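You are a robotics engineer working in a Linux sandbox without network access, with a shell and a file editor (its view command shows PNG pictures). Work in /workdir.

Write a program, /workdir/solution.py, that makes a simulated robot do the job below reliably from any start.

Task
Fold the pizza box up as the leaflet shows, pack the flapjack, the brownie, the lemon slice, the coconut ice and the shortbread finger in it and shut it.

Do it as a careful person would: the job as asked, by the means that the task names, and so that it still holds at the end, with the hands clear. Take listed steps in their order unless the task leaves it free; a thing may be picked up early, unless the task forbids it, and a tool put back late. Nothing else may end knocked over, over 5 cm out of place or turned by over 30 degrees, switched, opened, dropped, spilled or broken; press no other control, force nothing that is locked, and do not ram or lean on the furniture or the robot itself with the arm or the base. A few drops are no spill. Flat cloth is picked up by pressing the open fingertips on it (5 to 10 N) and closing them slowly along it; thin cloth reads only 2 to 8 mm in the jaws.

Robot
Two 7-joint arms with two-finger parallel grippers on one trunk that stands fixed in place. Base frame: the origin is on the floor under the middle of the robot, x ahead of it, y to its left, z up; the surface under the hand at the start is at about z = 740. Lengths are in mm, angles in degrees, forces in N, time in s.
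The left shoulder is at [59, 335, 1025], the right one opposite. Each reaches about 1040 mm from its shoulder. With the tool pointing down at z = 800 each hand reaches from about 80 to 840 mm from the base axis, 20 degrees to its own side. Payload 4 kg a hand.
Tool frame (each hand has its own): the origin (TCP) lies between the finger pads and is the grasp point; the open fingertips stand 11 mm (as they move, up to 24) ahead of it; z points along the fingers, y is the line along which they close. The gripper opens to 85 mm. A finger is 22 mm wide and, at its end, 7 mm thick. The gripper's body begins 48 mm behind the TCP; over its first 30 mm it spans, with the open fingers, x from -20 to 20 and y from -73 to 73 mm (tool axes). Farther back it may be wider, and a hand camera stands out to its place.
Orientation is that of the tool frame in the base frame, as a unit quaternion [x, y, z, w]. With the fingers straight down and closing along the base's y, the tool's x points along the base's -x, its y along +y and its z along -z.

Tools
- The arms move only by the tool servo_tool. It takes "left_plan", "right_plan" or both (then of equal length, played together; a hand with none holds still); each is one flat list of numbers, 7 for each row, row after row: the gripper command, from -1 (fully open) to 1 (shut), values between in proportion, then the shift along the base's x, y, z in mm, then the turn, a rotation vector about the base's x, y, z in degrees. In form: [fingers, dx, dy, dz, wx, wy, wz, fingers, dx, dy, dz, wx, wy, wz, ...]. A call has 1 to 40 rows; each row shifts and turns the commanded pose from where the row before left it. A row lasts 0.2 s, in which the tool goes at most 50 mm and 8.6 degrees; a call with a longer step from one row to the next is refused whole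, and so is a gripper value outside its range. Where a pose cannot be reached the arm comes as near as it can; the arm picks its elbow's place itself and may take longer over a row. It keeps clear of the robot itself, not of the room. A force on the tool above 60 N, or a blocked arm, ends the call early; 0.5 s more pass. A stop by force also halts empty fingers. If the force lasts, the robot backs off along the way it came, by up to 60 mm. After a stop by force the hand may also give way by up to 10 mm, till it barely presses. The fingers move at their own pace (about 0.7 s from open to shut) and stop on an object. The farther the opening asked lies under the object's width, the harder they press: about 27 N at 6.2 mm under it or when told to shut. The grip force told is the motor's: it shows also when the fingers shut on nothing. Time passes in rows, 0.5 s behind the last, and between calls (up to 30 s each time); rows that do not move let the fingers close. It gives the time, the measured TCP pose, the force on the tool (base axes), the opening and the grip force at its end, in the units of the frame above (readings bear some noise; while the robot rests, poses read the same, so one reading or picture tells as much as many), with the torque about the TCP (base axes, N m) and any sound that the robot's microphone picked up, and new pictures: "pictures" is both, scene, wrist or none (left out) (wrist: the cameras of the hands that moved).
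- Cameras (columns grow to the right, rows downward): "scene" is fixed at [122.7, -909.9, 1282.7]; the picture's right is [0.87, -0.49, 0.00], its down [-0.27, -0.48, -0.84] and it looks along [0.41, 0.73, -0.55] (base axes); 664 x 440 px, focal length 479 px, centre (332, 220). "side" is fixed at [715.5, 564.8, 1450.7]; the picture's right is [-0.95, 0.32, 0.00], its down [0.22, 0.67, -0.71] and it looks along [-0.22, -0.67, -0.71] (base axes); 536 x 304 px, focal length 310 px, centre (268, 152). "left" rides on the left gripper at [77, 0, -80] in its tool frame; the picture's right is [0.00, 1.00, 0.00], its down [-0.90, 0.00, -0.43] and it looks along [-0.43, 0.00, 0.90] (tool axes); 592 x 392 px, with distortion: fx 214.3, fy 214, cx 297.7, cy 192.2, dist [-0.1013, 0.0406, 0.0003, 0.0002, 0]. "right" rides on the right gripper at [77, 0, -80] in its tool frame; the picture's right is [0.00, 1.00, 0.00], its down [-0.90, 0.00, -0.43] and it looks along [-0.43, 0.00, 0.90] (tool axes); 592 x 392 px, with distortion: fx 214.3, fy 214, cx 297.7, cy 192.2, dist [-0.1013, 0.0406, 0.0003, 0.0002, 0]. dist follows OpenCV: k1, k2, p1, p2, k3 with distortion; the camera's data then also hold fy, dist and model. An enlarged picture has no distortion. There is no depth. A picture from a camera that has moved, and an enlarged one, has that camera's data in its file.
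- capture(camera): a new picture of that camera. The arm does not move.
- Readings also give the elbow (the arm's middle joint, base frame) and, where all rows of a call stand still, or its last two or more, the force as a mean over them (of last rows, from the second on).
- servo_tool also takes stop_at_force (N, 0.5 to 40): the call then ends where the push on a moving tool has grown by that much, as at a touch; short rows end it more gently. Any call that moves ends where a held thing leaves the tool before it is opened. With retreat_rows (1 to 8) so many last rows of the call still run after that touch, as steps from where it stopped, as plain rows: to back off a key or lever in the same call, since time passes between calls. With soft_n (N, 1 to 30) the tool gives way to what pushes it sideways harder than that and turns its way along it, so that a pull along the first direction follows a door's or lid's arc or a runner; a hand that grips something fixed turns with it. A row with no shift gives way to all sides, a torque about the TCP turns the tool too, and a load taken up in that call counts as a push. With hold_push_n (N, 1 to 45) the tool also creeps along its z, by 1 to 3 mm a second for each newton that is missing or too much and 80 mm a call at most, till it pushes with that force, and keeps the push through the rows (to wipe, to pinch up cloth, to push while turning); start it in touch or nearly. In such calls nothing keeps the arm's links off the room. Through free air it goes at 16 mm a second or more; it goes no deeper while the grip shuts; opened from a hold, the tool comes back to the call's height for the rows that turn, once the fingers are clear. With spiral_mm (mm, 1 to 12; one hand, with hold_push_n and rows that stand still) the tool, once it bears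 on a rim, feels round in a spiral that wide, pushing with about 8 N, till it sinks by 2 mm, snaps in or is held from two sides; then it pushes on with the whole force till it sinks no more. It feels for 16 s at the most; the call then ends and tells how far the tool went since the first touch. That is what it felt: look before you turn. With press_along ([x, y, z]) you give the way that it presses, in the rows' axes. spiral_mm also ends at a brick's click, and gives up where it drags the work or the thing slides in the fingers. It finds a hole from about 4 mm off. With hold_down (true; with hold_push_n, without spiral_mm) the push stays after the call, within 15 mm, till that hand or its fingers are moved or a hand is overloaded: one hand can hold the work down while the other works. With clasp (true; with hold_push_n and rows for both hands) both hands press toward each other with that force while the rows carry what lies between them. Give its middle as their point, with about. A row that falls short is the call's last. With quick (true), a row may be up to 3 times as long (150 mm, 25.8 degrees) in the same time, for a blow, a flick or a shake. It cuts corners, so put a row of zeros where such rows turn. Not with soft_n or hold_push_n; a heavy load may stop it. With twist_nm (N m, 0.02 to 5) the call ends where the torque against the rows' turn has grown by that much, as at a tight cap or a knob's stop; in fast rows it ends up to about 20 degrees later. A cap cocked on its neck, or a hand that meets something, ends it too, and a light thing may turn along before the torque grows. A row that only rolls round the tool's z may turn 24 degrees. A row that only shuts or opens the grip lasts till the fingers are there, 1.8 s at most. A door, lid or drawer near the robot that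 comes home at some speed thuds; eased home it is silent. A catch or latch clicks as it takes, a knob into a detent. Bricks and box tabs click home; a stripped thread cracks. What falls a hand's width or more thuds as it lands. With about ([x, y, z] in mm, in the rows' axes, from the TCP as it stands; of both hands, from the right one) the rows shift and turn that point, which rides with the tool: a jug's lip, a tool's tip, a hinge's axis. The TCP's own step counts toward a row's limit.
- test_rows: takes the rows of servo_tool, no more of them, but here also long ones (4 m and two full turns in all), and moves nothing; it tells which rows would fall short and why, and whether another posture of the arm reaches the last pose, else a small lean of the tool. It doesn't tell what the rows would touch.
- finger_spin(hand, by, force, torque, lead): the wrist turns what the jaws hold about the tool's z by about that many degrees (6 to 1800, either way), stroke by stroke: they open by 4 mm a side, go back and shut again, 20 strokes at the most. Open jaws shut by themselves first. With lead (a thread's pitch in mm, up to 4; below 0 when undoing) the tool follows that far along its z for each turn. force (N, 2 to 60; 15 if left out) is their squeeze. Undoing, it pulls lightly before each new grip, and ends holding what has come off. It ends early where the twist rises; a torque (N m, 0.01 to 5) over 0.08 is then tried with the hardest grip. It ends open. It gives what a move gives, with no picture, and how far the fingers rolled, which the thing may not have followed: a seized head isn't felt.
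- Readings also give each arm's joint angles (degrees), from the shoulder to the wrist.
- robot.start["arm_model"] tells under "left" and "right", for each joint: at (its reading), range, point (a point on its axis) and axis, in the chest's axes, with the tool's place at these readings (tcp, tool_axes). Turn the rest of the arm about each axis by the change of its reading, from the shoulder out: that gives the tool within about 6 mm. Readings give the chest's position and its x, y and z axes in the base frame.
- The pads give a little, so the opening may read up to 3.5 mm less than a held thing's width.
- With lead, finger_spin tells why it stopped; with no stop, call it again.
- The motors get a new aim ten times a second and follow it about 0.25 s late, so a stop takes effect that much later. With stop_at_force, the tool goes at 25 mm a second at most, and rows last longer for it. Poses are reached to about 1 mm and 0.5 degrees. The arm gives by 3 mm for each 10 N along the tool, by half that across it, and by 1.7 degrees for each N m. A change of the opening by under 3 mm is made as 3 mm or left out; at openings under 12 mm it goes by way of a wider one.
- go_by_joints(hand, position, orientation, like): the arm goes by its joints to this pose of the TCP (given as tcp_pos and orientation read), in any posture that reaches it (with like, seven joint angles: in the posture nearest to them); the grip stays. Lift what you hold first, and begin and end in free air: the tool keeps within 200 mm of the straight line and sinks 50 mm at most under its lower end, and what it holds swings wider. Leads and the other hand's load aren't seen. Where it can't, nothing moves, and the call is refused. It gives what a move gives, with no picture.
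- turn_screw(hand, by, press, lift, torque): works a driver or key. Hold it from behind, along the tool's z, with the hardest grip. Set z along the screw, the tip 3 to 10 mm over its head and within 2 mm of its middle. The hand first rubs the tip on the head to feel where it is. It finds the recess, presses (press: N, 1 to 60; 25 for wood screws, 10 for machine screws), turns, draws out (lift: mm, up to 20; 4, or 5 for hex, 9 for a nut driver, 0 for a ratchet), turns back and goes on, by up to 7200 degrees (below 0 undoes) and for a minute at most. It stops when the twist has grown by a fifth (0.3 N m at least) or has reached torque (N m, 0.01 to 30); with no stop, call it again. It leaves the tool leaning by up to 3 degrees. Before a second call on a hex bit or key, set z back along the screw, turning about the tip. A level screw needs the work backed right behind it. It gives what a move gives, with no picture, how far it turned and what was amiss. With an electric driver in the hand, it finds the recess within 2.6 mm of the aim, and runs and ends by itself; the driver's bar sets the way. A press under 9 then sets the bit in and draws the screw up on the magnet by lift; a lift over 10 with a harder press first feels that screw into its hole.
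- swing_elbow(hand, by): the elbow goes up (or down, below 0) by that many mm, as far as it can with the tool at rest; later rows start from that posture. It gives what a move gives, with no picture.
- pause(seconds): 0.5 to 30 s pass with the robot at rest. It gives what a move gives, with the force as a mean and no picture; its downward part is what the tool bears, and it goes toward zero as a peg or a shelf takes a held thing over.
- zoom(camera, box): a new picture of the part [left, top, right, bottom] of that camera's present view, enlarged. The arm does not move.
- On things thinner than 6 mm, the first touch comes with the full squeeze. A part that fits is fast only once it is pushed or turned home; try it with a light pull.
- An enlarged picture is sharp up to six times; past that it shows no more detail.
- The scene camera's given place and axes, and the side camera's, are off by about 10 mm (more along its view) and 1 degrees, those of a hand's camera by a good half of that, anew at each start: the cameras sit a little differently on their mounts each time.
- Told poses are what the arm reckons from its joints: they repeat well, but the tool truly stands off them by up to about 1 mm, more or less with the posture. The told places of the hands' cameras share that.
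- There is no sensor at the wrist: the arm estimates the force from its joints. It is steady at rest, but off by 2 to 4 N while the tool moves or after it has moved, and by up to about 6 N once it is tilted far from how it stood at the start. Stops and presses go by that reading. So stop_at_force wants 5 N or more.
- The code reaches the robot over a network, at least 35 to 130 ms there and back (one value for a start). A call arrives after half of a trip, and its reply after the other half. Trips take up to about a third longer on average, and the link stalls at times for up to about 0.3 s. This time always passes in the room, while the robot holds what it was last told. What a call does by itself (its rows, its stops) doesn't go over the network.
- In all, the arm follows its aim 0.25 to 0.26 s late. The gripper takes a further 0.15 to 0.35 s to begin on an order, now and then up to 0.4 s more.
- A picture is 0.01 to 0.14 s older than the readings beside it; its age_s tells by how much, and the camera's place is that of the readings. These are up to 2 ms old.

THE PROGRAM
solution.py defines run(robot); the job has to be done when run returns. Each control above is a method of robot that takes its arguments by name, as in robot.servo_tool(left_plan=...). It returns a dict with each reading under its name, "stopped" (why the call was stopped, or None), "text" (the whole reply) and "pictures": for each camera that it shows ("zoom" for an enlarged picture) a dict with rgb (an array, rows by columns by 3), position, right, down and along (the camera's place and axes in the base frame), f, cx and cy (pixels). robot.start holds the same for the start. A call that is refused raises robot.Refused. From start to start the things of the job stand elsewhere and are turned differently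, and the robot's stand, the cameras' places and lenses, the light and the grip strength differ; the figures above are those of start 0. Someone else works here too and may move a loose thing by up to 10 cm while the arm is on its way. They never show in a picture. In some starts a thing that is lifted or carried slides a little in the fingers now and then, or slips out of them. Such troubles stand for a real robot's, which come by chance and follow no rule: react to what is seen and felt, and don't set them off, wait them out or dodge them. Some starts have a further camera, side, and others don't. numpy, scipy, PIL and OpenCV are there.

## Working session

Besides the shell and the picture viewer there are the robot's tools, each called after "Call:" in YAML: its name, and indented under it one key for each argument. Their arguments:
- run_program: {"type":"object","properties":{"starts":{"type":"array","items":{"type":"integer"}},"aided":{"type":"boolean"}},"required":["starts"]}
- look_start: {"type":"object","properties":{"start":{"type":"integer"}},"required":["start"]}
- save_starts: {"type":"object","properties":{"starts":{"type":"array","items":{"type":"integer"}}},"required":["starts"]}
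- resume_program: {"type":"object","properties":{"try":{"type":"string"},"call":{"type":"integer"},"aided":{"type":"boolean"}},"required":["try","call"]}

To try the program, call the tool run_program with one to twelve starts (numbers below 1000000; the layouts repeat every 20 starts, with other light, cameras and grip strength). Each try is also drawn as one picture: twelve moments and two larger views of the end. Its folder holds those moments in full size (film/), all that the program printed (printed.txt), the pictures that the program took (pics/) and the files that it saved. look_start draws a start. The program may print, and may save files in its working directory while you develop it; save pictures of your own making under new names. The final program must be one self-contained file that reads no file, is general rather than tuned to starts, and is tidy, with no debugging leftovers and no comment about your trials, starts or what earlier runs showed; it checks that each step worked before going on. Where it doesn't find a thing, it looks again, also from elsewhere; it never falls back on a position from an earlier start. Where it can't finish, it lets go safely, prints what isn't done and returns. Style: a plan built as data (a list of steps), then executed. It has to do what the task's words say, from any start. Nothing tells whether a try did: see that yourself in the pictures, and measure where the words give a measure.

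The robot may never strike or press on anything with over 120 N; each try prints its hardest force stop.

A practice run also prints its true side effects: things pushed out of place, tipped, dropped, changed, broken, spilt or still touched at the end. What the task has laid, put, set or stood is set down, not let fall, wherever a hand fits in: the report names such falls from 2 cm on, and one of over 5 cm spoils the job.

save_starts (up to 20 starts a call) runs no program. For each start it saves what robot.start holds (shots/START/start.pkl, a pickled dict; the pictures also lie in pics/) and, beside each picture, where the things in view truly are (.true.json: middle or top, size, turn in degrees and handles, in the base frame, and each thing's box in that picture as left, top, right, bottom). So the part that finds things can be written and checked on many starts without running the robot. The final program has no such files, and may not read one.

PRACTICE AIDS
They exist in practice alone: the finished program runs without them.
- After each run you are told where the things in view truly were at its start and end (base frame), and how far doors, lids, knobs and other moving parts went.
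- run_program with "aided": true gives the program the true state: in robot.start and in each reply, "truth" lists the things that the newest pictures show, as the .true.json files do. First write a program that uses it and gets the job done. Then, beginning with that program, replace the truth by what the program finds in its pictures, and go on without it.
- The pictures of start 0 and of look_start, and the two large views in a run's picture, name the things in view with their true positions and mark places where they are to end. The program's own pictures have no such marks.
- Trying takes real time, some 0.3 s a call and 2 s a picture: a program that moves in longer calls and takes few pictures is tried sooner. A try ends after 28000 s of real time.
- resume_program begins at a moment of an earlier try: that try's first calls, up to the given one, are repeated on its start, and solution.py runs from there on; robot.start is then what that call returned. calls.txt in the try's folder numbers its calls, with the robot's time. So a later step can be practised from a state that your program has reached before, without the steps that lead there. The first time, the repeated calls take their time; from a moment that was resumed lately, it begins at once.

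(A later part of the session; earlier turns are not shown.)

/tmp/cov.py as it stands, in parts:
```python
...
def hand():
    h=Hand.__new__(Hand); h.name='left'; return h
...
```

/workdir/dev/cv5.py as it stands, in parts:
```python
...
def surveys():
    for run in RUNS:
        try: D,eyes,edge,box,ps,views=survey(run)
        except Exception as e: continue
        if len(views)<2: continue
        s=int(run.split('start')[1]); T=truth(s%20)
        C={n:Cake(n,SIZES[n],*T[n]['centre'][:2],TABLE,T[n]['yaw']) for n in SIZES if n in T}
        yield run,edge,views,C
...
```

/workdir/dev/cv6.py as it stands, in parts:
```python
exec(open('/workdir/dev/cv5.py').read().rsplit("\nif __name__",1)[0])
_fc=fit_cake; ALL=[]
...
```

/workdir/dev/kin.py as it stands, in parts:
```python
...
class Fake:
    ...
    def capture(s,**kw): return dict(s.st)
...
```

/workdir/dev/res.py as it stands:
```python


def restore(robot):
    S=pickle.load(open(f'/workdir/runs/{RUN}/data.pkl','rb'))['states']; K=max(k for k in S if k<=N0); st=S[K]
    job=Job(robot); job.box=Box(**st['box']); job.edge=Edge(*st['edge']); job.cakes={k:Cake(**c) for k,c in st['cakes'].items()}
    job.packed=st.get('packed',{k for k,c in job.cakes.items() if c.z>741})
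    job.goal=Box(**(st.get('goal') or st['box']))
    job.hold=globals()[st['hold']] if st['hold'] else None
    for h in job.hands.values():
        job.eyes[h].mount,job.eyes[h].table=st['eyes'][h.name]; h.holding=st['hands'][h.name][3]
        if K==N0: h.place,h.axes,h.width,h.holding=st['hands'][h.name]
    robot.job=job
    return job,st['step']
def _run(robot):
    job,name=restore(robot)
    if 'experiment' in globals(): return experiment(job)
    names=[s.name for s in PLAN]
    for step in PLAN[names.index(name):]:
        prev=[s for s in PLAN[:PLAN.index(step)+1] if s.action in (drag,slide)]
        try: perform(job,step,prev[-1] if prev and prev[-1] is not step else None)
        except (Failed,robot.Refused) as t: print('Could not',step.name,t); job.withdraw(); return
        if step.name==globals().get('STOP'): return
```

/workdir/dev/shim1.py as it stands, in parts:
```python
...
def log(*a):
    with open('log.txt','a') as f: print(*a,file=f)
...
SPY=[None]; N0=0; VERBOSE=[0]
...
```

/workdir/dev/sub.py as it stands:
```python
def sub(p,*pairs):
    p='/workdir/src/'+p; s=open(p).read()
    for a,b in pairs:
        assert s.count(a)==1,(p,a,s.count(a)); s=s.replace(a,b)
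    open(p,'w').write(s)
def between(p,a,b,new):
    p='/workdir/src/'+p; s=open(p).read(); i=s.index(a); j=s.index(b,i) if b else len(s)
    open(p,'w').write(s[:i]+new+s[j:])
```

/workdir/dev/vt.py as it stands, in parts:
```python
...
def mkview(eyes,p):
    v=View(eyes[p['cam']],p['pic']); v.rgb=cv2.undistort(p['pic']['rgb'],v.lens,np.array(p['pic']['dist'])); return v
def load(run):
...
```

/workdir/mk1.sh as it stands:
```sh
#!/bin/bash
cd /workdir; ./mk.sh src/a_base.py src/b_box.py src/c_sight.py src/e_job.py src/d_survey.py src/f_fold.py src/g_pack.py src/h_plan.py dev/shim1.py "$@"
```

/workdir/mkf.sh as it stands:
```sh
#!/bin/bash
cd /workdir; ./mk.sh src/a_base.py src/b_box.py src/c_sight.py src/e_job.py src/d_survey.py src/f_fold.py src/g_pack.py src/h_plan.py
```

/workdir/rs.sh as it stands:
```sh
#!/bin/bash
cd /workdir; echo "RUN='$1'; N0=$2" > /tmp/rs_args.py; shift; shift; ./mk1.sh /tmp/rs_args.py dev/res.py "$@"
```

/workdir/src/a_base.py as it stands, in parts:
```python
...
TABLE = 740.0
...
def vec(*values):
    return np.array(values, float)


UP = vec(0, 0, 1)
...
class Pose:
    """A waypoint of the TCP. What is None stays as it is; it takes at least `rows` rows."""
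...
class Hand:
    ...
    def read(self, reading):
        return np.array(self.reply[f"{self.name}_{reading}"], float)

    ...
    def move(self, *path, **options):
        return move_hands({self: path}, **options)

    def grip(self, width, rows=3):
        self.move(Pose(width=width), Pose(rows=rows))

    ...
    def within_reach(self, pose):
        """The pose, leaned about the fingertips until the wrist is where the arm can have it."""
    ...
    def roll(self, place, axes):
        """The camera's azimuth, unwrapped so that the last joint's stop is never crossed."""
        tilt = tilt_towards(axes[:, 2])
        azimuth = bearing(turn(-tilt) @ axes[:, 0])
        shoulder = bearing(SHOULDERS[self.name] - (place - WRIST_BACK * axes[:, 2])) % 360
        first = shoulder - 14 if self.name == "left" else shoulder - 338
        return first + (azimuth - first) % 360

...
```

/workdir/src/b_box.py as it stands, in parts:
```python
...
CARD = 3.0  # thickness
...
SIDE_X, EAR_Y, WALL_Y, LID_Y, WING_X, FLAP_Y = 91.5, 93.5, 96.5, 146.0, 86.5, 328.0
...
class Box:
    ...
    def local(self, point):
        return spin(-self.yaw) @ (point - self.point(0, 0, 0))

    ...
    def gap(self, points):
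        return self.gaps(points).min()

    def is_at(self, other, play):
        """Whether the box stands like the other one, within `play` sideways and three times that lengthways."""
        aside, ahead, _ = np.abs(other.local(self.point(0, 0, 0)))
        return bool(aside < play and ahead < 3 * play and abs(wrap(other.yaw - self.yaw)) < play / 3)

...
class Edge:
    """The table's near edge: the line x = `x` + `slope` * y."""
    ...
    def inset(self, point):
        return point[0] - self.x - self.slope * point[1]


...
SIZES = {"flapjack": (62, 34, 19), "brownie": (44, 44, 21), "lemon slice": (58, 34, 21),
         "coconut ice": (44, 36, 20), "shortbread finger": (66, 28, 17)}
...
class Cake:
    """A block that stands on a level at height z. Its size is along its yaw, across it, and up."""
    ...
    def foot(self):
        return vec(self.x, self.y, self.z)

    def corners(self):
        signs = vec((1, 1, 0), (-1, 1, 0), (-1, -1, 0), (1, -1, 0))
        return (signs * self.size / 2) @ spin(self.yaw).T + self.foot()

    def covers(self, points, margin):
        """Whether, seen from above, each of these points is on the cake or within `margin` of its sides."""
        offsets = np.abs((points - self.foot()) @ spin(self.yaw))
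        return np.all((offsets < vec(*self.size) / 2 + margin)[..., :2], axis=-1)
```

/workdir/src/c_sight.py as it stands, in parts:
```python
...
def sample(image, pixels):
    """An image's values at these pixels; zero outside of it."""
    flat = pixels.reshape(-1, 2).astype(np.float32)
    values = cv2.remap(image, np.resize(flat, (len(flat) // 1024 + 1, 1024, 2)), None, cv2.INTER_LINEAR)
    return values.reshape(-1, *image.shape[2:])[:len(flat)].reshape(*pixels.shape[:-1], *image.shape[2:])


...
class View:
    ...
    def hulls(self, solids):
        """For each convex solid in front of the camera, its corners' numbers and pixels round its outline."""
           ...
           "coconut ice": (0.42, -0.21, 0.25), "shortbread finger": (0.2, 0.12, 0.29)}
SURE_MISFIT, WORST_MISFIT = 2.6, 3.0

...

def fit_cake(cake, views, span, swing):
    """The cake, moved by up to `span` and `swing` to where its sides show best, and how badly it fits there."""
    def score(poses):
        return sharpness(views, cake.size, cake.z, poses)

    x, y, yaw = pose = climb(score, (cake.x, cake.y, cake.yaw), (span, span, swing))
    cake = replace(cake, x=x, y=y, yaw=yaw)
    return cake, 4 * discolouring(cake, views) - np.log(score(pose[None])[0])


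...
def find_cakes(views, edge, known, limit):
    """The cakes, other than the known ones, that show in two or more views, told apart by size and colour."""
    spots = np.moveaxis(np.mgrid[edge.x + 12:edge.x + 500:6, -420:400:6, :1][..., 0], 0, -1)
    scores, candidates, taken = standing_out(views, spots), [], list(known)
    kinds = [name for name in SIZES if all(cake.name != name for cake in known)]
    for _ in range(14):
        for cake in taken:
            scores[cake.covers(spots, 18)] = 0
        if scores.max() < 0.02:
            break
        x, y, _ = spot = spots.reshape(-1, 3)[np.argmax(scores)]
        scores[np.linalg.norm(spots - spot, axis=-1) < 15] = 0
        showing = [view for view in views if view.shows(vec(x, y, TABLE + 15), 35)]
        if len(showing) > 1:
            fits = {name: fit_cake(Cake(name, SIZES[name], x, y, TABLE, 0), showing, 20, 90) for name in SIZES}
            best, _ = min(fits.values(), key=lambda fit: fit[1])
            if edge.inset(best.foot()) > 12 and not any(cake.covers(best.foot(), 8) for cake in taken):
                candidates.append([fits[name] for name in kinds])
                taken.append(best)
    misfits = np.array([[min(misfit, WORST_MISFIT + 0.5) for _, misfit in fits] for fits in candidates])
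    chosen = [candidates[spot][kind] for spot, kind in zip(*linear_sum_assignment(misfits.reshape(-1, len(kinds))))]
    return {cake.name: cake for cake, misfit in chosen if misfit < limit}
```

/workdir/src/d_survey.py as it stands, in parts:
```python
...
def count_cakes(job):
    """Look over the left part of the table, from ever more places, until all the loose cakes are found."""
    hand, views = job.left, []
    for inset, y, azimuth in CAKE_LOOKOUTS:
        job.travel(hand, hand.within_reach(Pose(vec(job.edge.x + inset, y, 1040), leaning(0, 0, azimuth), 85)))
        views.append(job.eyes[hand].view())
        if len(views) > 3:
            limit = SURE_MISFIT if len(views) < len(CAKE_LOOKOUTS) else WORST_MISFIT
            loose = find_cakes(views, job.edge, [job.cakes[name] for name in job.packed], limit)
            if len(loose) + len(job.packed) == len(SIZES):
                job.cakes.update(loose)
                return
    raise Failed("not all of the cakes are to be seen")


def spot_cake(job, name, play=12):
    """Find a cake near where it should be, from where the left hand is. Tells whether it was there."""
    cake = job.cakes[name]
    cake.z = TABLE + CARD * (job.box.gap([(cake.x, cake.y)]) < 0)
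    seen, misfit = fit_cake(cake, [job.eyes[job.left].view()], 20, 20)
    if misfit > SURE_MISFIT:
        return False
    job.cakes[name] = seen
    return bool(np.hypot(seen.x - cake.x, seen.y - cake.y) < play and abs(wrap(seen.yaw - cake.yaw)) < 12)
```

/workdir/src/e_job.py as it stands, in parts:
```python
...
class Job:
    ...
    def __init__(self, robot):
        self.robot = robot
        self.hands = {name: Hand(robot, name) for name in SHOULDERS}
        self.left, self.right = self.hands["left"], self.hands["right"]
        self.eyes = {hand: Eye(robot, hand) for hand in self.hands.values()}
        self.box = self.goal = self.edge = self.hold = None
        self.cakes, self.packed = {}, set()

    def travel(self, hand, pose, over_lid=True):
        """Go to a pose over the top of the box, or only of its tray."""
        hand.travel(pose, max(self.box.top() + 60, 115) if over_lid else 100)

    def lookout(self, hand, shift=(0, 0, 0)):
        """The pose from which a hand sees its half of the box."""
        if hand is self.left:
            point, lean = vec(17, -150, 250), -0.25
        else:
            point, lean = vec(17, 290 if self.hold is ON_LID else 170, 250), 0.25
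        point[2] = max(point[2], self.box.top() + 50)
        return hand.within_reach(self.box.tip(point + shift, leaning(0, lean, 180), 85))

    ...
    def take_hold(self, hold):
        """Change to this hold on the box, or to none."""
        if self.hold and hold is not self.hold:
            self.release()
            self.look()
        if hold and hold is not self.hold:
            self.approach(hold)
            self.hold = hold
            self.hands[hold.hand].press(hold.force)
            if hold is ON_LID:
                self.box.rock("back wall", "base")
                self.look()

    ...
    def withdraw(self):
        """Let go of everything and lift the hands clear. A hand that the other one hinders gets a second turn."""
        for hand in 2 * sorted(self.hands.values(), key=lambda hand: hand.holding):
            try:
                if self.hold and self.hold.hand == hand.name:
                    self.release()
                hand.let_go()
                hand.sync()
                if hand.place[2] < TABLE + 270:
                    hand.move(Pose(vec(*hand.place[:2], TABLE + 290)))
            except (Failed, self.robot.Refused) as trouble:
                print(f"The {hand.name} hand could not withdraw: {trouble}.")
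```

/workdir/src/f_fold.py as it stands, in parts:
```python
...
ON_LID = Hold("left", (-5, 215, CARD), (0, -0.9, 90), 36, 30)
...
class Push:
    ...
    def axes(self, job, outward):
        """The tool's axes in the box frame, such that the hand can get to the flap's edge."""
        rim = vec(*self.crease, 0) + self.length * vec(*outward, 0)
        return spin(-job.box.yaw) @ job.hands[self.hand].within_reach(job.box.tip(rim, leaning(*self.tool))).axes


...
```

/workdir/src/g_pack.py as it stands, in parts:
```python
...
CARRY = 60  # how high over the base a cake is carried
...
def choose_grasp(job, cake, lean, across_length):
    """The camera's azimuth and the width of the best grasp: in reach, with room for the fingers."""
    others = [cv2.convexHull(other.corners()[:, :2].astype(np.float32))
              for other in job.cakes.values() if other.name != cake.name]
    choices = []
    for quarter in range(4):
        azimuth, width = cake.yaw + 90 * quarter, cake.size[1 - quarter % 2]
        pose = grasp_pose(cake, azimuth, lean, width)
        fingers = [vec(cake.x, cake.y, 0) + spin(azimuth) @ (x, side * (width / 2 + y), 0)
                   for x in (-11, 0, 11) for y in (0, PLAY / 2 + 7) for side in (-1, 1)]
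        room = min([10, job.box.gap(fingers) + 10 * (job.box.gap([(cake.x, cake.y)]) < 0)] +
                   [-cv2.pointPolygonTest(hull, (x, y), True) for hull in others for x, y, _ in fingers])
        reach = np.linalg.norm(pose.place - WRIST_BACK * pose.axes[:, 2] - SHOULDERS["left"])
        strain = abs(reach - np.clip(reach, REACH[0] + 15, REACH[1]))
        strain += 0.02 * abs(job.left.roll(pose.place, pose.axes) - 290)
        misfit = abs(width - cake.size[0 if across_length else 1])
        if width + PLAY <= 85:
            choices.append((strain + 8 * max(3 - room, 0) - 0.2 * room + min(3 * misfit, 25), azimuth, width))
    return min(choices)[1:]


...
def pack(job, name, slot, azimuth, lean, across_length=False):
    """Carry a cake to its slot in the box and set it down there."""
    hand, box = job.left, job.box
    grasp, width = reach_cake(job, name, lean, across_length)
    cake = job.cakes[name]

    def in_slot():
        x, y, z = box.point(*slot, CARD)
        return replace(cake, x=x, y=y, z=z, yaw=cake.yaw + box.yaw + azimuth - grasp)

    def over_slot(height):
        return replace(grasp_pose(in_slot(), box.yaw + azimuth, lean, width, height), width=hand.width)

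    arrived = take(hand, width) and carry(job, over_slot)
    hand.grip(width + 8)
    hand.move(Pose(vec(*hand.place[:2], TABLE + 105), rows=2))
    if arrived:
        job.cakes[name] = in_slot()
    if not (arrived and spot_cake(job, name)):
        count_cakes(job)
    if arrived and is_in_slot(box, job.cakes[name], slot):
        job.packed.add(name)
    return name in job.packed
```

```bash
cd /workdir && cat > /tmp/e.py <<'E'
import sys; sys.path.insert(0,'/workdir/dev')
from sub import sub
sub('e_job.py',('self.box = self.goal = self.edge = self.hold = None','self.box = self.goal = self.edge = self.hold = self.wanted_hold = None'),
('290 if self.hold is ON_LID else 170','290 if self.wanted_hold is ON_LID else 170'),
('''        """Change to this hold on the box, or to none."""
''','''        """Change to this hold on the box, or to none."""
        self.wanted_hold = hold
'''))
sub('b_box.py',('''    def is_at(self, other, play):
''','''    def room_inside(self, points):
        """How far within the tray's walls all of these points are, seen from above."""
        return min(SIDE_X - 2 * CARD - np.abs(self.local(point)[:2]).max() for point in points)

    def is_at(self, other, play):
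'''))
sub('g_pack.py',('''        room = min([10, job.box.gap(fingers) + 10 * (job.box.gap([(cake.x, cake.y)]) < 0)] +
                   [-cv2.pointPolygonTest(hull, (x, y), True) for hull in others for x, y, _ in fingers])
''','''        room = min(10, job.box.room_inside(fingers) if cake.z > TABLE else job.box.gap(fingers),
                   *(-cv2.pointPolygonTest(hull, (x, y), True) for hull in others for x, y, _ in fingers))
'''))
E
python /tmp/e.py; grep "^pack the flap" runs/078_start23/log.txt
cat > /tmp/drop.py <<'E'
# test only: open the fingers part of the way to the slot, once for each cake
SHARES=dict(zip(SIZES,DROPS)); _carry=carry
def carry(job,over_slot):
    name=SPY[0].step[9:]; hand=job.left; share=SHARES.pop(name,None)
    if share is not None:
        goal=over_slot(CARRY); start=vec(*hand.place[:2],goal.place[2]); w=hand.width
        if share<0:  # this far inside the front wall
            ys=[job.box.local(start+(goal.place-start)*t+20*goal.axes[:,2])[1] for t in (0,1)]; share=(-93-share-100-ys[0])/(ys[1]-ys[0])
        hand.travel(Pose(start+(goal.place-start)*share,goal.axes if share>0.5 else hand.axes,w),goal.place[2]-TABLE)
        hand.grip(w+10); hand.grip(w); job.robot.capture(camera='left'); job.robot.capture(camera='right'); job.robot.capture(camera='scene')
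        t=SPY[0].T.get(name); log('   DROP',name,t and (job.box.local(vec(*t['centre'])),t['tilt']))
    return _carry(job,over_slot)
STOP='pack the shortbread finger'
E
echo "DROPS=(0.3,1.0,-125,-80,0.9)" > /tmp/drop_args.py; N=$(grep "^pack the flap" runs/078_start23/log.txt | sed 's/.*@\([0-9]*\).*/\1/'); ./rs.sh 078_start23 $N /tmp/drop_args.py /tmp/drop.py; echo $N
```

```text
pack the flapjack @331 j3 6 -41
331
```

```bash
cd /workdir && cat > /tmp/e.py <<'E'
import sys; sys.path.insert(0,'/workdir/dev')
from sub import sub
sub('b_box.py',('''    def room_inside(self, points):
''','''    def level(self, point):
        """The height of what lies under a point: the table or the card."""
        return TABLE + CARD * (self.gap([point]) < 0)

    def room_inside(self, points):
'''))
sub('d_survey.py',('''                job.cakes.update(loose)
''','''                job.cakes.update({name: replace(cake, z=job.box.level(cake.foot())) for name, cake in loose.items()})
'''),('''    cake.z = TABLE + CARD * (job.box.gap([(cake.x, cake.y)]) < 0)
''',''),
('''    job.cakes[name] = seen
''','''    job.cakes[name] = replace(seen, z=job.box.level(seen.foot()))
'''))
E
python /tmp/e.py; ./rs.sh 078_start23 331 /tmp/drop_args.py /tmp/drop.py
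```

```text
(no output)
```

Call:
resume_program:
  try: "078_start23"
  call: 331
  aided: true

```text
start 23: the program ran to its end; ended at 1133 s after 290 calls; force stops 0; side effects: brownie was let fall 5 cm into its place; lemon slice was let fall 2 cm into its place; picture: runs/079_start23/film.png
truly, at the start (base frame, mm): pizza box middle [534.0, -236.0, 741.0], turned 166.0 degrees; flapjack middle [433.0, 209.0, 749.0], turned 132.0 degrees; pizza box inside top [534.0, -238.0, 743.0], turned 166.0 degrees; brownie middle [416.0, 49.0, 750.0], turned 81.0 degrees; lemon slice middle [648.0, 91.0, 750.0], turned -141.0 degrees; coconut ice middle [353.0, -31.0, 750.0], turned 80.0 degrees; shortbread finger middle [537.0, 83.0, 748.0], turned -63.0 degrees; pizza box back wall middle [506.0, -353.0, 741.0], turned to -0.0 degrees (shut 90.0, open 0.0); pizza box left side middle [647.0, -263.0, 741.0], turned to 0.0 degrees (shut 90.0, open 0.0); pizza box left back ear middle [618.0, -380.0, 741.0], turned to 0.0 degrees (shut 90.0, open 0.0); pizza box right side middle [422.0, -209.0, 741.0], turned to 0.0 degrees (shut 90.0, open 0.0); pizza box right back ear middle [394.0, -326.0, 741.0], turned to 0.0 degrees (shut 90.0, open 0.0); pizza box front wall middle [563.0, -119.0, 741.0], turned to -0.0 degrees (shut 90.0, open 0.0); pizza box lid middle [479.0, -466.0, 741.0], turned to 0.0 degrees (shut 90.0, open 0.0); pizza box left lid wing middle [581.0, -494.0, 741.0], turned to 0.0 degrees (shut 90.0, open 0.0); pizza box left front ear middle [676.0, -144.0, 741.0], turned to -0.0 degrees (shut 90.0, open 0.0)
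truly, at the end (base frame, mm): pizza box middle [434.0, -200.0, 741.0], turned -179.0 degrees; flapjack middle [471.0, -241.0, 752.0], turned 90.0 degrees; pizza box inside top [434.0, -202.0, 743.0], turned -179.0 degrees; brownie middle [398.0, -252.0, 753.0], turned 91.0 degrees; lemon slice middle [496.0, -151.0, 772.0], turned 95.0 degrees; coconut ice middle [353.0, -31.0, 750.0], turned 80.0 degrees; shortbread finger middle [539.0, 84.0, 748.0], turned -64.0 degrees; pizza box lid flap middle [437.0, -507.0, 829.0], turned to 102.5 degrees (shut 90.0, open 0.0); pizza box wall top middle [433.0, -106.0, 790.0], turned to 81.0 degrees (shut 90.0, open 0.0); pizza box right lid wing middle [338.0, -429.0, 800.0], turned to 53.6 degrees (shut 90.0, open 0.0); pizza box lid middle [436.0, -429.0, 785.0], turned to -2.0 degrees (shut 90.0, open 0.0); pizza box left lid wing middle [534.0, -427.0, 800.0], turned to 55.3 degrees (shut 90.0, open 0.0); pizza box front wall middle [433.0, -103.0, 766.0], turned to 89.5 degrees (shut 90.0, open 0.0); pizza box inner wall middle [433.0, -110.0, 767.0], turned to 98.1 degrees (shut 90.0, open 0.0); pizza box right front ear middle [371.0, -107.0, 766.0], turned to 89.6 degrees (shut 90.0, open 0.0); pizza box right back ear middle [370.0, -290.0, 765.0], turned to 97.2 degrees (shut 90.0, open 0.0)
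truly, parts that move: pizza box back wall turns from 90 (shut) to 0 (open) degrees: -0 at the start, -0.1 to 22.9 on the way, 19.3 at the end; pizza box left side turns from 90 (shut) to 0 (open) degrees: 0 at the start, -0.1 to 146.4 on the way, 89.8 at the end; pizza box left back ear turns from 90 (shut) to 0 (open) degrees: 0 at the start, -27.9 to 163.8 on the way, 95.9 at the end; pizza box right side turns from 90 (shut) to 0 (open) degrees: 0 at the start, 0 to 144.5 on the way, 90 at the end; pizza box right back ear turns from 90 (shut) to 0 (open) degrees: 0 at the start, -23.3 to 165.8 on the way, 97.2 at the end; pizza box front wall turns from 90 (shut) to 0 (open) degrees: -0 at the start, -0 to 92.4 on the way, 89.5 at the end; pizza box lid turns from 90 (shut) to 0 (open) degrees: 0 at the start, -2.7 to 2.8 on the way, -2 at the end; pizza box left lid wing turns from 90 (shut) to 0 (open) degrees: 0 at the start, -0.2 to 102.7 on the way, 55.3 at the end
The left hand could not withdraw: the left hand fell short of its goal.
The left hand could not withdraw: the left hand fell short of its goal.
The left hand could not withdraw: the left hand fell short of its goal.
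The left hand could not withdraw: the left hand fell short of its goal.
Could not pack the lemon slice the left hand fell short of its goal
```

```bash
cd /workdir; cp /tmp/drop.py dev/drop.py; cut -c1-170 runs/079_start23/log.txt | head -90
```

```text
pack the flapjack @331 j3 6 -41
   [333] flap misfit 0.87 d=[0.2 0.  3.5] err=[-0.  -0.5]
   [335] flap misfit 0.92 d=[-0.5 -1.  -2.5] err=[-0.5 -1.5]
   [337] grip w 30.0 f 3.9
   DROP flapjack (array([ -45.8, -289.8,    9. ]), 180)
   [360] cakes fl 480,89 m1.3 e1 br 417,48 m1.2 e2 co 351,-32 m1.2 e2 le 649,90 m1.4 e1 sh 538,82 m1.6 e1
   [362] flap misfit 1.00 d=[-0.8 -0.5  0.5] err=[-1.  -1.2]
   [364] flap misfit 1.07 d=[-0.2 -0.2  0. ] err=[-1.3 -1.5]
   [366] stop: stopped in row 6 (left hand): the held thing left the tool; the commanded pose is now the 
   [366] grip w 40.8 f 0.2
   [367] grip w 30.0 f 3.2
   [375] flap misfit 1.59 d=[-1.2 -0.5 -0.8] err=[-1.8 -1.2]
pack the brownie @375 j3 -16 -41
   [377] brow misfit 1.76 d=[-2.   0.   0.2] err=[-1.  -1.2]
   [379] brow misfit 1.79 d=[-0.8  0.8  0.2] err=[-1.8 -0.5]
   [381] grip w 41.6 f 1.9
   DROP brownie (array([35.4, 54.2, 13. ]), 0)
   [403] cakes co 351,-33 m1.2 e2 le 649,90 m1.4 e2 sh 540,83 m1.6 e1 br 398,-256 m1.8 e3
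   [405] brow misfit 2.53 d=[-5.   2.5 -6.8] err=[-6.3  0. ]
   [407] brow misfit 2.53 d=[4.  0.2 3.2] err=[-2.3  0.2]
   [409] grip w 40.8 f 4.5
   [412] box 437,-201/180.5 d=[ 3. -1.  0.] q=316/0.99 
   [417] brow misfit 2.50 d=[-6.5  1.5 -1.2] err=[-2.9 -1.5]
pack the lemon slice @417 j3 -11 -41
   [419] lemo misfit 1.42 d=[-4.  -0.5  0.8] err=[-3.3 -2. ]
   [421] lemo misfit 1.25 d=[2.2 2.  0.8] err=[-1.  0.]
   [423] grip w 30.4 f 2.9
   DROP lemon slice (array([-59.3, -49.2,  32. ]), 90)
   [432] box 434,-200/180.6 d=[-3.  1.  0.] q=351/1.00 
   [446] cakes co 351,-33 m1.2 e2 sh 540,82 m1.6 e2
   [448] cakes co 351,-32 m1.2 e2 sh 540,83 m1.6 e1
   [450] cakes co 352,-33 m1.2 e2 le 498,-165 m2.6 e14 sh 540,83 m1.6 e1
   [452] lemo misfit 3.26 d=[13.2  7.  17.8] err=[15.7 -7.2]
   [460] cakes co 351,-32 m1.1 e2 sh 539,83 m1.7 e1
   [462] cakes co 351,-32 m1.2 e2 sh 540,83 m1.6 e1
   [464] cakes co 352,-32 m1.1 e2 le 497,-171 m2.6 e20 sh 540,83 m1.6 e1
   [467] lemo misfit 3.29 d=[16.2 11.2 11.5] err=[17.2 -9. ]
   [475] cakes co 351,-33 m1.2 e2 sh 540,82 m1.6 e2
   [477] cakes co 351,-32 m1.2 e2 sh 540,83 m1.6 e1
   [479] cakes co 351,-33 m1.2 e2 le 502,-156 m2.8 e8 sh 540,83 m1.6 e1
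   [481] lemo misfit 2.43 d=[-13.2   7.5  17.2] err=[-7.   2.5]
   [483] lemo misfit 2.38 d=[ 1.8 -5.8 -9.7] err=[-5.3 -3.2]
   [485] lemo misfit 2.45 d=[-12.2   2.2   0.5] err=[-17.5  -1. ]
   [493] cakes co 351,-33 m1.2 e3 sh 540,83 m1.6 e1
   [495] cakes co 351,-32 m1.2 e2 sh 539,83 m1.6 e1
   [497] cakes co 351,-33 m1.2 e2 le 498,-166 m2.7 e15 sh 540,83 m1.6 e1
   [499] lemo misfit 3.28 d=[12.   8.2 20.5] err=[14.5 -6.2]
   [507] cakes co 351,-33 m1.2 e2 sh 540,83 m1.6 e1
   [509] cakes co 351,-32 m1.2 e2 sh 540,83 m1.6 e1
   [511] cakes co 351,-33 m1.2 e2 le 503,-151 m3.0 e7 sh 540,83 m1.6 e1
   [513] lemo misfit 2.21 d=[  6.5   4.2 -20.5] err=[13.2  4.2]
   WITHDRAW the lemon slice does not stay in its place
   [514] left hand : row 5 (row 5: joint 4, 6 at its end (1 is at the shoulder); short by 19.0 mm and 0.0 degrees)
   [521] lemo misfit 2.50 d=[-26.2  -7.    9.8] err=[-13.   -2.8]
   [523] lemo misfit 2.37 d=[  8.8  -0.2 -13. ] err=[-4.3 -3. ]
   [525] lemo misfit 2.48 d=[-2.5  4.5 13.3] err=[-6.8  1.5]
   [527] lemo misfit 2.33 d=[  1.   -6.  -11.2] err=[-5.8 -4.5]
   [529] lemo misfit 2.39 d=[-11.8   3.5  -1.2] err=[-17.5  -1. ]
   [537] cakes co 351,-32 m1.2 e2 le 499,-166 m2.6 e15 sh 539,83 m1.6 e1
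   [539] lemo misfit 3.27 d=[15.2 -2.2 -6.8] err=[ 18.  -16.8]
   [547] cakes co 351,-33 m1.2 e2 le 499,-165 m2.6 e14 sh 540,82 m1.7 e2
   [549] lemo misfit 3.30 d=[  9.8 -17.5 -25. ] err=[ 12.5 -31.2]
   [557] cakes co 351,-33 m1.2 e2 le 499,-165 m2.6 e15 sh 540,82 m1.6 e2
   WITHDRAW the lemon slice does not stay in its place
   [564] lemo misfit 3.27 d=[16.  -3.2 -9. ] err=[ 18.7 -17.5]
   [572] cakes co 351,-32 m1.2 e2 sh 540,83 m1.6 e1
   [574] cakes co 351,-32 m1.2 e2 sh 540,83 m1.6 e1
   [576] cakes co 351,-33 m1.2 e2 le 498,-165 m2.6 e14 sh 540,83 m1.6 e1
   [578] lemo misfit 3.16 d=[ 15.7  -4.5 -12. ] err=[ 18.  -18.5]
   [586] cakes co 351,-32 m1.2 e2 sh 540,83 m1.6 e1
   [588] cakes co 351,-32 m1.2 e2 le 498,-165 m2.6 e14 sh 540,83 m1.6 e1
   [590] lemo misfit 3.31 d=[12.2 -0.2 -4. ] err=[ 14.2 -14.5]
   [598] cakes co 351,-33 m1.2 e2 sh 540,83 m1.6 e1
   [600] cakes co 351,-32 m1.2 e2 sh 540,83 m1.6 e1
   [602] cakes co 352,-33 m1.2 e2 sh 540,83 m1.6 e1 le 745,-40 m3.1 e273
   [603] left hand : row 12 (row 12: joint 4 at its end (1 is at the shoulder); short by 32.0 mm and 3.0 degrees)
   WITHDRAW the left hand fell short of its goal
   [604] left hand : row 1 (row 1: joint 4 at its end (1 is at the shoulder); short by 22.0 mm and 0.0 degrees)
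   [606] left hand : row 1 (row 1: joint 4 at its end (1 is at the shoulder); short by 20.0 mm and 0.0 degrees)
   [609] ELBOW left [34.1, 24.5, -9.5, 85.8, -7.1, 60.6, -40.2]
   [612] left hand : row 13 (row 13: joint 4 at its end (1 is at the shoulder); short by 32.0 mm and 8.0 degrees)
   WITHDRAW the left hand fell short of its goal
   [613] left hand : row 1 (row 1: joint 4 at its end (1 is at the shoulder); short by 23.0 mm and 0.0 degrees)
   [615] left hand : row 1 (row 1: joint 4 at its end (1 is at the shoulder); short by 20.0 mm and 0.0 degrees)
   WITHDRAW the left hand fell short of its goal
end 621 1133.4 real 652
```

```bash
cd /workdir && cat > /tmp/e.py <<'E'
import sys; sys.path.insert(0,'/workdir/dev')
from sub import sub
sub('e_job.py',('''                    hand.move(Pose(vec(*hand.place[:2], TABLE + 290)))
''','''                    hand.move(hand.within_reach(Pose(vec(*hand.place[:2], TABLE + 290), hand.axes, hand.width)))
'''))
sub('c_sight.py',('''def fit_cake(cake, views, span, swing):
''','''def clutter(cake, views):
    """What share of the rim round a cake is neither table nor card, as it is round a drawing on the leaflet."""
    wider, shares = replace(cake, size=vec(*cake.size) + (16, 16, 0)).corners(), []
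    for view in views:
        for _, hull in view.hulls([np.vstack([wider, wider + cake.size[2] * UP])]):
            rim = np.linspace(hull, np.roll(hull, -1, 0), 8, endpoint=False)
            shares.append(1 - sample(view.table + np.maximum(view.card, 0), rim).mean())
    return np.mean(shares)


def fit_cake(cake, views, span, swing):
'''),
('''            if edge.inset(best.foot()) > 12 and not any(cake.covers(best.foot(), 8) for cake in taken):
                candidates.append([fits[name] for name in kinds])
''','''            if edge.inset(best.foot()) > 12 and not any(cake.covers(best.foot(), 8) for cake in taken):
                doubt = 3 * max(clutter(best, showing) - 0.15, 0)
                candidates.append([(fits[name][0], fits[name][1] + doubt) for name in kinds])
'''),('SURE_MISFIT, WORST_MISFIT = 2.6, 3.0','SURE_MISFIT, WORST_MISFIT = 2.6, 2.9'))
sub('d_survey.py',('def spot_cake(job, name, play=12):','def spot_cake(job, name, play=12, limit=SURE_MISFIT):'),('if misfit > SURE_MISFIT:','if misfit > limit:'))
sub('g_pack.py',('if not (arrived and spot_cake(job, name)):','if not (arrived and spot_cake(job, name, limit=WORST_MISFIT)):'))
E
python /tmp/e.py; cat > /tmp/t.py <<'E'
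exec(open('/workdir/dev/cv5.py').read().rsplit("\nif __name__",1)[0])
_cl=clutter; L=[]
def clutter(c,v):
    r=_cl(c,v); L.append((c,r,fit_cake(c,v,0,0)[1])); return r
for run,edge,views,C in surveys():
    if len(views)<4: continue
    L.clear(); F=find_cakes(views[:4],edge,[],2.6)
    near=lambda b:min(np.hypot(b.x-c.x,b.y-c.y) for c in C.values())<8
    print(run[9:],len(F),'err',round(max(np.hypot(F[n].x-c.x,F[n].y-c.y) for n,c in C.items() if n in F)),'real clutter',round(max(r for c,r,m in L if near(c)),2),'false',*[f'{m:.1f}+{3*max(r-.15,0):.1f}' for c,r,m in sorted(L,key=lambda l:l[2]) if not near(c)][:3])
D,eyes=load('079_start23'); st=D['states'][417]; edge=Edge(*st['edge'])
for lo,hi,known in ((395,403,['flapjack']),(590,602,['flapjack','brownie'])):
    views=[mkview(eyes,p) for p in D['pics'] if lo<p['n']<=hi]; L.clear()
    F=find_cakes(views,edge,[Cake(**st['cakes'][k]) for k in known],2.9); print(len(views),{n[:2]:(round(c.x),round(c.y)) for n,c in F.items()},[f'{c.x:.0f},{c.y:.0f} {m:.1f} {r:.2f}' for c,r,m in L])
E
python /tmp/t.py
```

```text
13 5 err 3 real clutter 0.07 false 2.8+0.0 2.8+0.1 2.8+0.0
15 5 err 2 real clutter 0.01 false 2.4+1.0 2.5+0.4 2.7+0.0
17 5 err 2 real clutter 0.0 false 2.8+0.9 2.8+0.0 2.8+0.0
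26 5 err 2 real clutter 0.0 false 2.7+0.0 2.8+0.0 2.8+0.0
28 5 err 1 real clutter 0.02 false 2.4+0.5 2.6+1.1 2.9+0.0
14 5 err 2 real clutter 0.0 false 2.8+0.0 2.8+0.0 2.8+0.0
19 5 err 2 real clutter 0.0 false 2.7+0.4 2.8+0.0 2.8+0.0
20 5 err 2 real clutter 0.0 false 2.7+0.9 2.8+0.0 2.9+0.0
31 5 err 3 real clutter 0.0 false 2.8+1.3 2.9+0.1 2.9+0.4
36 5 err 2 real clutter 0.01 false 2.7+1.6 2.8+0.0 2.8+0.0
46 5 err 2 real clutter 0.0 false 2.7+0.1 2.7+0.0 2.8+0.7
21 5 err 1 real clutter 0.0 false 2.8+0.4 2.8+0.0 2.8+0.0
22 5 err 2 real clutter 0.12 false 2.7+1.5 2.7+0.0 2.8+0.1
23 5 err 2 real clutter 0.07 false 2.7+0.5 2.9+0.0 2.9+0.0
24 5 err 2 real clutter 0.0 false 2.6+0.2 2.8+0.0 2.8+0.0
25 5 err 2 real clutter 0.09 false 2.7+0.0 2.9+0.0 2.9+0.0
40 5 err 2 real clutter 0.07 false 2.8+0.0 2.8+1.3 2.8+0.2
4 {'co': (351, -33), 'le': (649, 90), 'sh': (540, 83), 'br': (398, -256)} ['351,-33 1.2 0.00', '649,90 1.4 0.00', '540,83 1.6 0.00', '509,-272 3.0 0.00', '398,-256 2.0 0.00', '514,-221 3.2 0.01', '359,-116 3.2 0.00', '519,-136 3.3 0.00', '551,-342 3.5 0.21', '422,-110 3.6 0.05', '342,-169 3.1 0.19']
6 {'co': (352, -33), 'le': (504, -156), 'sh': (540, 83)} ['352,-33 1.2 0.00', '496,-168 2.4 0.06', '540,83 1.6 0.04', '508,-270 2.9 0.00', '504,-124 2.8 0.00', '510,-222 3.0 0.00', '358,-116 3.3 0.01', '349,-284 3.2 0.13', '531,-342 3.9 0.00', '749,-44 2.6 0.35', '315,-340 3.2 0.25', '304,-144 3.3 0.18']
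```

```bash
cd /workdir && ./mkf.sh && awk 'length>120' solution.py | wc -l && grep -c "log(" solution.py; cp solution.py keep/final_080.py
```

```text
0
2
```

Call:
run_program:
  starts: [27,29,30,32,38,33,34,35,37,39,41,48]

```text
start 27: the program ran to its end; ended at 758 s after 438 calls; force stops 0; side effects: none; picture: runs/080_start27/film.png
truly, at the start (base frame, mm): pizza box middle [446.0, -195.0, 741.0], turned 170.0 degrees; flapjack middle [397.0, 67.0, 749.0], turned 5.0 degrees; pizza box inside top [445.0, -197.0, 743.0], turned 170.0 degrees; brownie middle [467.0, 136.0, 750.0], turned -30.0 degrees; lemon slice middle [614.0, 44.0, 750.0], turned -147.0 degrees; coconut ice middle [538.0, 210.0, 750.0], turned 53.0 degrees; shortbread finger middle [617.0, 190.0, 748.0], turned -158.0 degrees; pizza box left side middle [560.0, -216.0, 741.0], turned to 0.0 degrees (shut 90.0, open 0.0); pizza box back wall middle [424.0, -314.0, 741.0], turned to -0.0 degrees (shut 90.0, open 0.0); pizza box left back ear middle [538.0, -334.0, 741.0], turned to 0.0 degrees (shut 90.0, open 0.0); pizza box right side middle [332.0, -174.0, 741.0], turned to 0.0 degrees (shut 90.0, open 0.0); pizza box front wall middle [467.0, -76.0, 741.0], turned to -0.0 degrees (shut 90.0, open 0.0); pizza box inner wall middle [477.0, -23.0, 741.0], turned to 0.0 degrees (shut 90.0, open 0.0); pizza box left front ear middle [581.0, -95.0, 741.0], turned to -0.0 degrees (shut 90.0, open 0.0); pizza box right back ear middle [311.0, -292.0, 741.0], turned to 0.0 degrees (shut 90.0, open 0.0); pizza box wall top middle [472.0, -49.0, 741.0], turned to -0.0 degrees (shut 90.0, open 0.0)
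truly, at the end (base frame, mm): pizza box middle [456.0, -114.0, 741.0], turned 164.0 degrees; flapjack middle [480.0, -164.0, 752.0], turned -106.0 degrees; pizza box inside top [456.0, -116.0, 743.0], turned 164.0 degrees; brownie middle [407.0, -156.0, 753.0], turned -106.0 degrees; lemon slice middle [502.0, -90.0, 753.0], turned -106.0 degrees; coconut ice middle [437.0, -52.0, 753.0], turned -17.0 degrees; shortbread finger middle [425.0, -101.0, 751.0], turned -16.0 degrees; pizza box wall top middle [482.0, -24.0, 790.0], turned to 81.1 degrees (shut 90.0, open 0.0); pizza box front wall middle [483.0, -21.0, 766.0], turned to 89.5 degrees (shut 90.0, open 0.0); pizza box inner wall middle [481.0, -28.0, 767.0], turned to 98.0 degrees (shut 90.0, open 0.0); pizza box right front ear middle [422.0, -7.0, 766.0], turned to 89.6 degrees (shut 90.0, open 0.0); pizza box lid flap middle [479.0, -35.0, 765.0], turned to 102.9 degrees (shut 90.0, open 0.0); pizza box back wall middle [429.0, -206.0, 766.0], turned to 90.8 degrees (shut 90.0, open 0.0); pizza box left front ear middle [542.0, -42.0, 766.0], turned to 89.6 degrees (shut 90.0, open 0.0); pizza box right back ear middle [368.0, -182.0, 766.0], turned to 97.7 degrees (shut 90.0, open 0.0); pizza box lid middle [455.0, -118.0, 787.0], turned to 90.8 degrees (shut 90.0, open 0.0)
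truly, parts that move: pizza box left side turns from 90 (shut) to 0 (open) degrees: 0 at the start, 0 to 146.4 on the way, 89.7 at the end; pizza box back wall turns from 90 (shut) to 0 (open) degrees: -0 at the start, -0.2 to 90.8 on the way, 90.8 at the end; pizza box left back ear turns from 90 (shut) to 0 (open) degrees: 0 at the start, -27.9 to 163.7 on the way, 96.2 at the end; pizza box right side turns from 90 (shut) to 0 (open) degrees: 0 at the start, 0 to 145.3 on the way, 89.5 at the end; pizza box front wall turns from 90 (shut) to 0 (open) degrees: -0 at the start, -0 to 92.4 on the way, 89.5 at the end; pizza box inner wall turns from 90 (shut) to 0 (open) degrees: 0 at the start, 0 to 109.3 on the way, 98 at the end; pizza box left front ear turns from 90 (shut) to 0 (open) degrees: -0 at the start, -27.9 to 145.6 on the way, 89.6 at the end; pizza box right back ear turns from 90 (shut) to 0 (open) degrees: 0 at the start, -25.7 to 166.3 on the way, 97.7 at the end
The box is folded, packed and shut.

start 29: the program ran to its end; ended at 812 s after 465 calls; force stops 0; side effects: none; picture: runs/080_start29/film.png
truly, at the start (base frame, mm): pizza box middle [421.0, -173.0, 741.0], turned -168.0 degrees; flapjack middle [320.0, 119.0, 749.0], turned -8.0 degrees; pizza box inside top [421.0, -175.0, 743.0], turned -168.0 degrees; brownie middle [565.0, 41.0, 750.0], turned -113.0 degrees; lemon slice middle [487.0, 130.0, 750.0], turned 140.0 degrees; coconut ice middle [402.0, 112.0, 750.0], turned 44.0 degrees; shortbread finger middle [670.0, 35.0, 748.0], turned 168.0 degrees; pizza box left back ear middle [559.0, -266.0, 741.0], turned to 0.0 degrees (shut 90.0, open 0.0); pizza box back wall middle [446.0, -291.0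, 741.0], turned to -0.0 degrees (shut 90.0, open 0.0); pizza box left side middle [534.0, -149.0, 741.0], turned to 0.0 degrees (shut 90.0, open 0.0); pizza box inner wall middle [385.0, -2.0, 741.0], turned to 0.0 degrees (shut 90.0, open 0.0); pizza box lid middle [470.0, -404.0, 741.0], turned to 0.0 degrees (shut 90.0, open 0.0); pizza box left lid wing middle [575.0, -385.0, 741.0], turned to 0.0 degrees (shut 90.0, open 0.0); pizza box left front ear middle [509.0, -29.0, 741.0], turned to -0.0 degrees (shut 90.0, open 0.0); pizza box right back ear middle [333.0, -315.0, 741.0], turned to 0.0 degrees (shut 90.0, open 0.0); pizza box right side middle [308.0, -197.0, 741.0], turned to 0.0 degrees (shut 90.0, open 0.0)
truly, at the end (base frame, mm): pizza box middle [459.0, -117.0, 741.0], turned 167.0 degrees; flapjack middle [485.0, -165.0, 752.0], turned 77.0 degrees; pizza box inside top [459.0, -119.0, 743.0], turned 167.0 degrees; brownie middle [413.0, -161.0, 753.0], turned -102.0 degrees; lemon slice middle [504.0, -93.0, 753.0], turned 77.0 degrees; coconut ice middle [436.0, -57.0, 753.0], turned -12.0 degrees; shortbread finger middle [424.0, -107.0, 751.0], turned 167.0 degrees; pizza box wall top middle [480.0, -26.0, 790.0], turned to 80.5 degrees (shut 90.0, open 0.0); pizza box front wall middle [481.0, -23.0, 766.0], turned to 89.5 degrees (shut 90.0, open 0.0); pizza box inner wall middle [480.0, -30.0, 767.0], turned to 98.5 degrees (shut 90.0, open 0.0); pizza box lid flap middle [478.0, -37.0, 767.0], turned to 102.6 degrees (shut 90.0, open 0.0); pizza box right front ear middle [419.0, -12.0, 766.0], turned to 89.6 degrees (shut 90.0, open 0.0); pizza box back wall middle [438.0, -211.0, 766.0], turned to 90.7 degrees (shut 90.0, open 0.0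); pizza box right back ear middle [376.0, -191.0, 766.0], turned to 95.1 degrees (shut 90.0, open 0.0); pizza box left front ear middle [541.0, -40.0, 766.0], turned to 89.6 degrees (shut 90.0, open 0.0); pizza box lid middle [458.0, -122.0, 788.0], turned to 90.5 degrees (shut 90.0, open 0.0)
truly, parts that move: pizza box left back ear turns from 90 (shut) to 0 (open) degrees: 0 at the start, -27.9 to 164.7 on the way, 96.6 at the end; pizza box back wall turns from 90 (shut) to 0 (open) degrees: -0 at the start, -0.1 to 90.7 on the way, 90.7 at the end; pizza box left side turns from 90 (shut) to 0 (open) degrees: 0 at the start, 0 to 146.5 on the way, 89.4 at the end; pizza box inner wall turns from 90 (shut) to 0 (open) degrees: 0 at the start, 0 to 109.1 on the way, 98.5 at the end; pizza box lid turns from 90 (shut) to 0 (open) degrees: 0 at the start, -3.1 to 90.5 on the way, 90.5 at the end; pizza box left lid wing turns from 90 (shut) to 0 (open) degrees: 0 at the start, -0.2 to 97.5 on the way, 87.7 at the end; pizza box left front ear turns from 90 (shut) to 0 (open) degrees: -0 at the start, -27.9 to 149.3 on the way, 89.6 at the end; pizza box right back ear turns from 90 (shut) to 0 (open) degrees: 0 at the start, -24.9 to 162.3 on the way, 95.1 at the end
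The box is folded, packed and shut.

start 30: the program ran to its end; ended at 824 s after 478 calls; force stops 0; side effects: none; picture: runs/080_start30/film.png
truly, at the start (base frame, mm): pizza box middle [458.0, -170.0, 741.0], turned 153.0 degrees; flapjack middle [393.0, 170.0, 749.0], turned -43.0 degrees; pizza box inside top [457.0, -172.0, 743.0], turned 153.0 degrees; brownie middle [550.0, 292.0, 750.0], turned -74.0 degrees; lemon slice middle [474.0, 190.0, 750.0], turned -171.0 degrees; coconut ice middle [618.0, 43.0, 750.0], turned -21.0 degrees; shortbread finger middle [614.0, 189.0, 748.0], turned -52.0 degrees; pizza box front wall middle [514.0, -63.0, 741.0], turned to -0.0 degrees (shut 90.0, open 0.0); pizza box wall top middle [526.0, -39.0, 741.0], turned to -0.0 degrees (shut 90.0, open 0.0); pizza box left front ear middle [617.0, -115.0, 741.0], turned to -0.0 degrees (shut 90.0, open 0.0); pizza box left side middle [561.0, -224.0, 741.0], turned to 0.0 degrees (shut 90.0, open 0.0); pizza box inner wall middle [539.0, -15.0, 741.0], turned to 0.0 degrees (shut 90.0, open 0.0); pizza box right front ear middle [412.0, -8.0, 741.0], turned to -0.0 degrees (shut 90.0, open 0.0); pizza box right side middle [355.0, -117.0, 741.0], turned to 0.0 degrees (shut 90.0, open 0.0); pizza box back wall middle [402.0, -277.0, 741.0], turned to -0.0 degrees (shut 90.0, open 0.0); pizza box left back ear middle [505.0, -330.0, 741.0], turned to 0.0 degrees (shut 90.0, open 0.0)
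truly, at the end (base frame, mm): pizza box middle [459.0, -114.0, 741.0], turned 167.0 degrees; flapjack middle [487.0, -163.0, 752.0], turned 78.0 degrees; pizza box inside top [459.0, -115.0, 743.0], turned 167.0 degrees; brownie middle [414.0, -159.0, 753.0], turned -102.0 degrees; lemon slice middle [503.0, -88.0, 753.0], turned 78.0 degrees; coconut ice middle [437.0, -54.0, 753.0], turned -13.0 degrees; shortbread finger middle [426.0, -104.0, 751.0], turned -12.0 degrees; pizza box wall top middle [481.0, -23.0, 790.0], turned to 79.2 degrees (shut 90.0, open 0.0); pizza box front wall middle [481.0, -19.0, 766.0], turned to 89.5 degrees (shut 90.0, open 0.0); pizza box inner wall middle [480.0, -26.0, 767.0], turned to 99.8 degrees (shut 90.0, open 0.0); pizza box lid flap middle [478.0, -33.0, 766.0], turned to 102.0 degrees (shut 90.0, open 0.0); pizza box right front ear middle [420.0, -8.0, 766.0], turned to 89.6 degrees (shut 90.0, open 0.0); pizza box back wall middle [437.0, -207.0, 766.0], turned to 90.7 degrees (shut 90.0, open 0.0); pizza box right back ear middle [376.0, -186.0, 766.0], turned to 97.5 degrees (shut 90.0, open 0.0); pizza box left front ear middle [541.0, -37.0, 766.0], turned to 89.6 degrees (shut 90.0, open 0.0); pizza box left back ear middle [502.0, -217.0, 766.0], turned to 95.6 degrees (shut 90.0, open 0.0)
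truly, parts that move: pizza box front wall turns from 90 (shut) to 0 (open) degrees: -0 at the start, -0 to 92.2 on the way, 89.5 at the end; pizza box wall top turns from 90 (shut) to 0 (open) degrees: -0 at the start, -0 to 96.2 on the way, 79.2 at the end; pizza box left front ear turns from 90 (shut) to 0 (open) degrees: -0 at the start, -27.9 to 146.9 on the way, 89.6 at the end; pizza box left side turns from 90 (shut) to 0 (open) degrees: 0 at the start, 0 to 146.7 on the way, 89.4 at the end; pizza box inner wall turns from 90 (shut) to 0 (open) degrees: 0 at the start, 0 to 109 on the way, 99.8 at the end; pizza box right front ear turns from 90 (shut) to 0 (open) degrees: -0 at the start, -14.9 to 143 on the way, 89.6 at the end; pizza box right side turns from 90 (shut) to 0 (open) degrees: 0 at the start, 0 to 141.7 on the way, 89.5 at the end; pizza box back wall turns from 90 (shut) to 0 (open) degrees: -0 at the start, -0.2 to 90.7 on the way, 90.7 at the end
The box is folded, packed and shut.

start 32: the program ran to its end; ended at 500 s after 288 calls; force stops 0; side effects: none; picture: runs/080_start32/film.png
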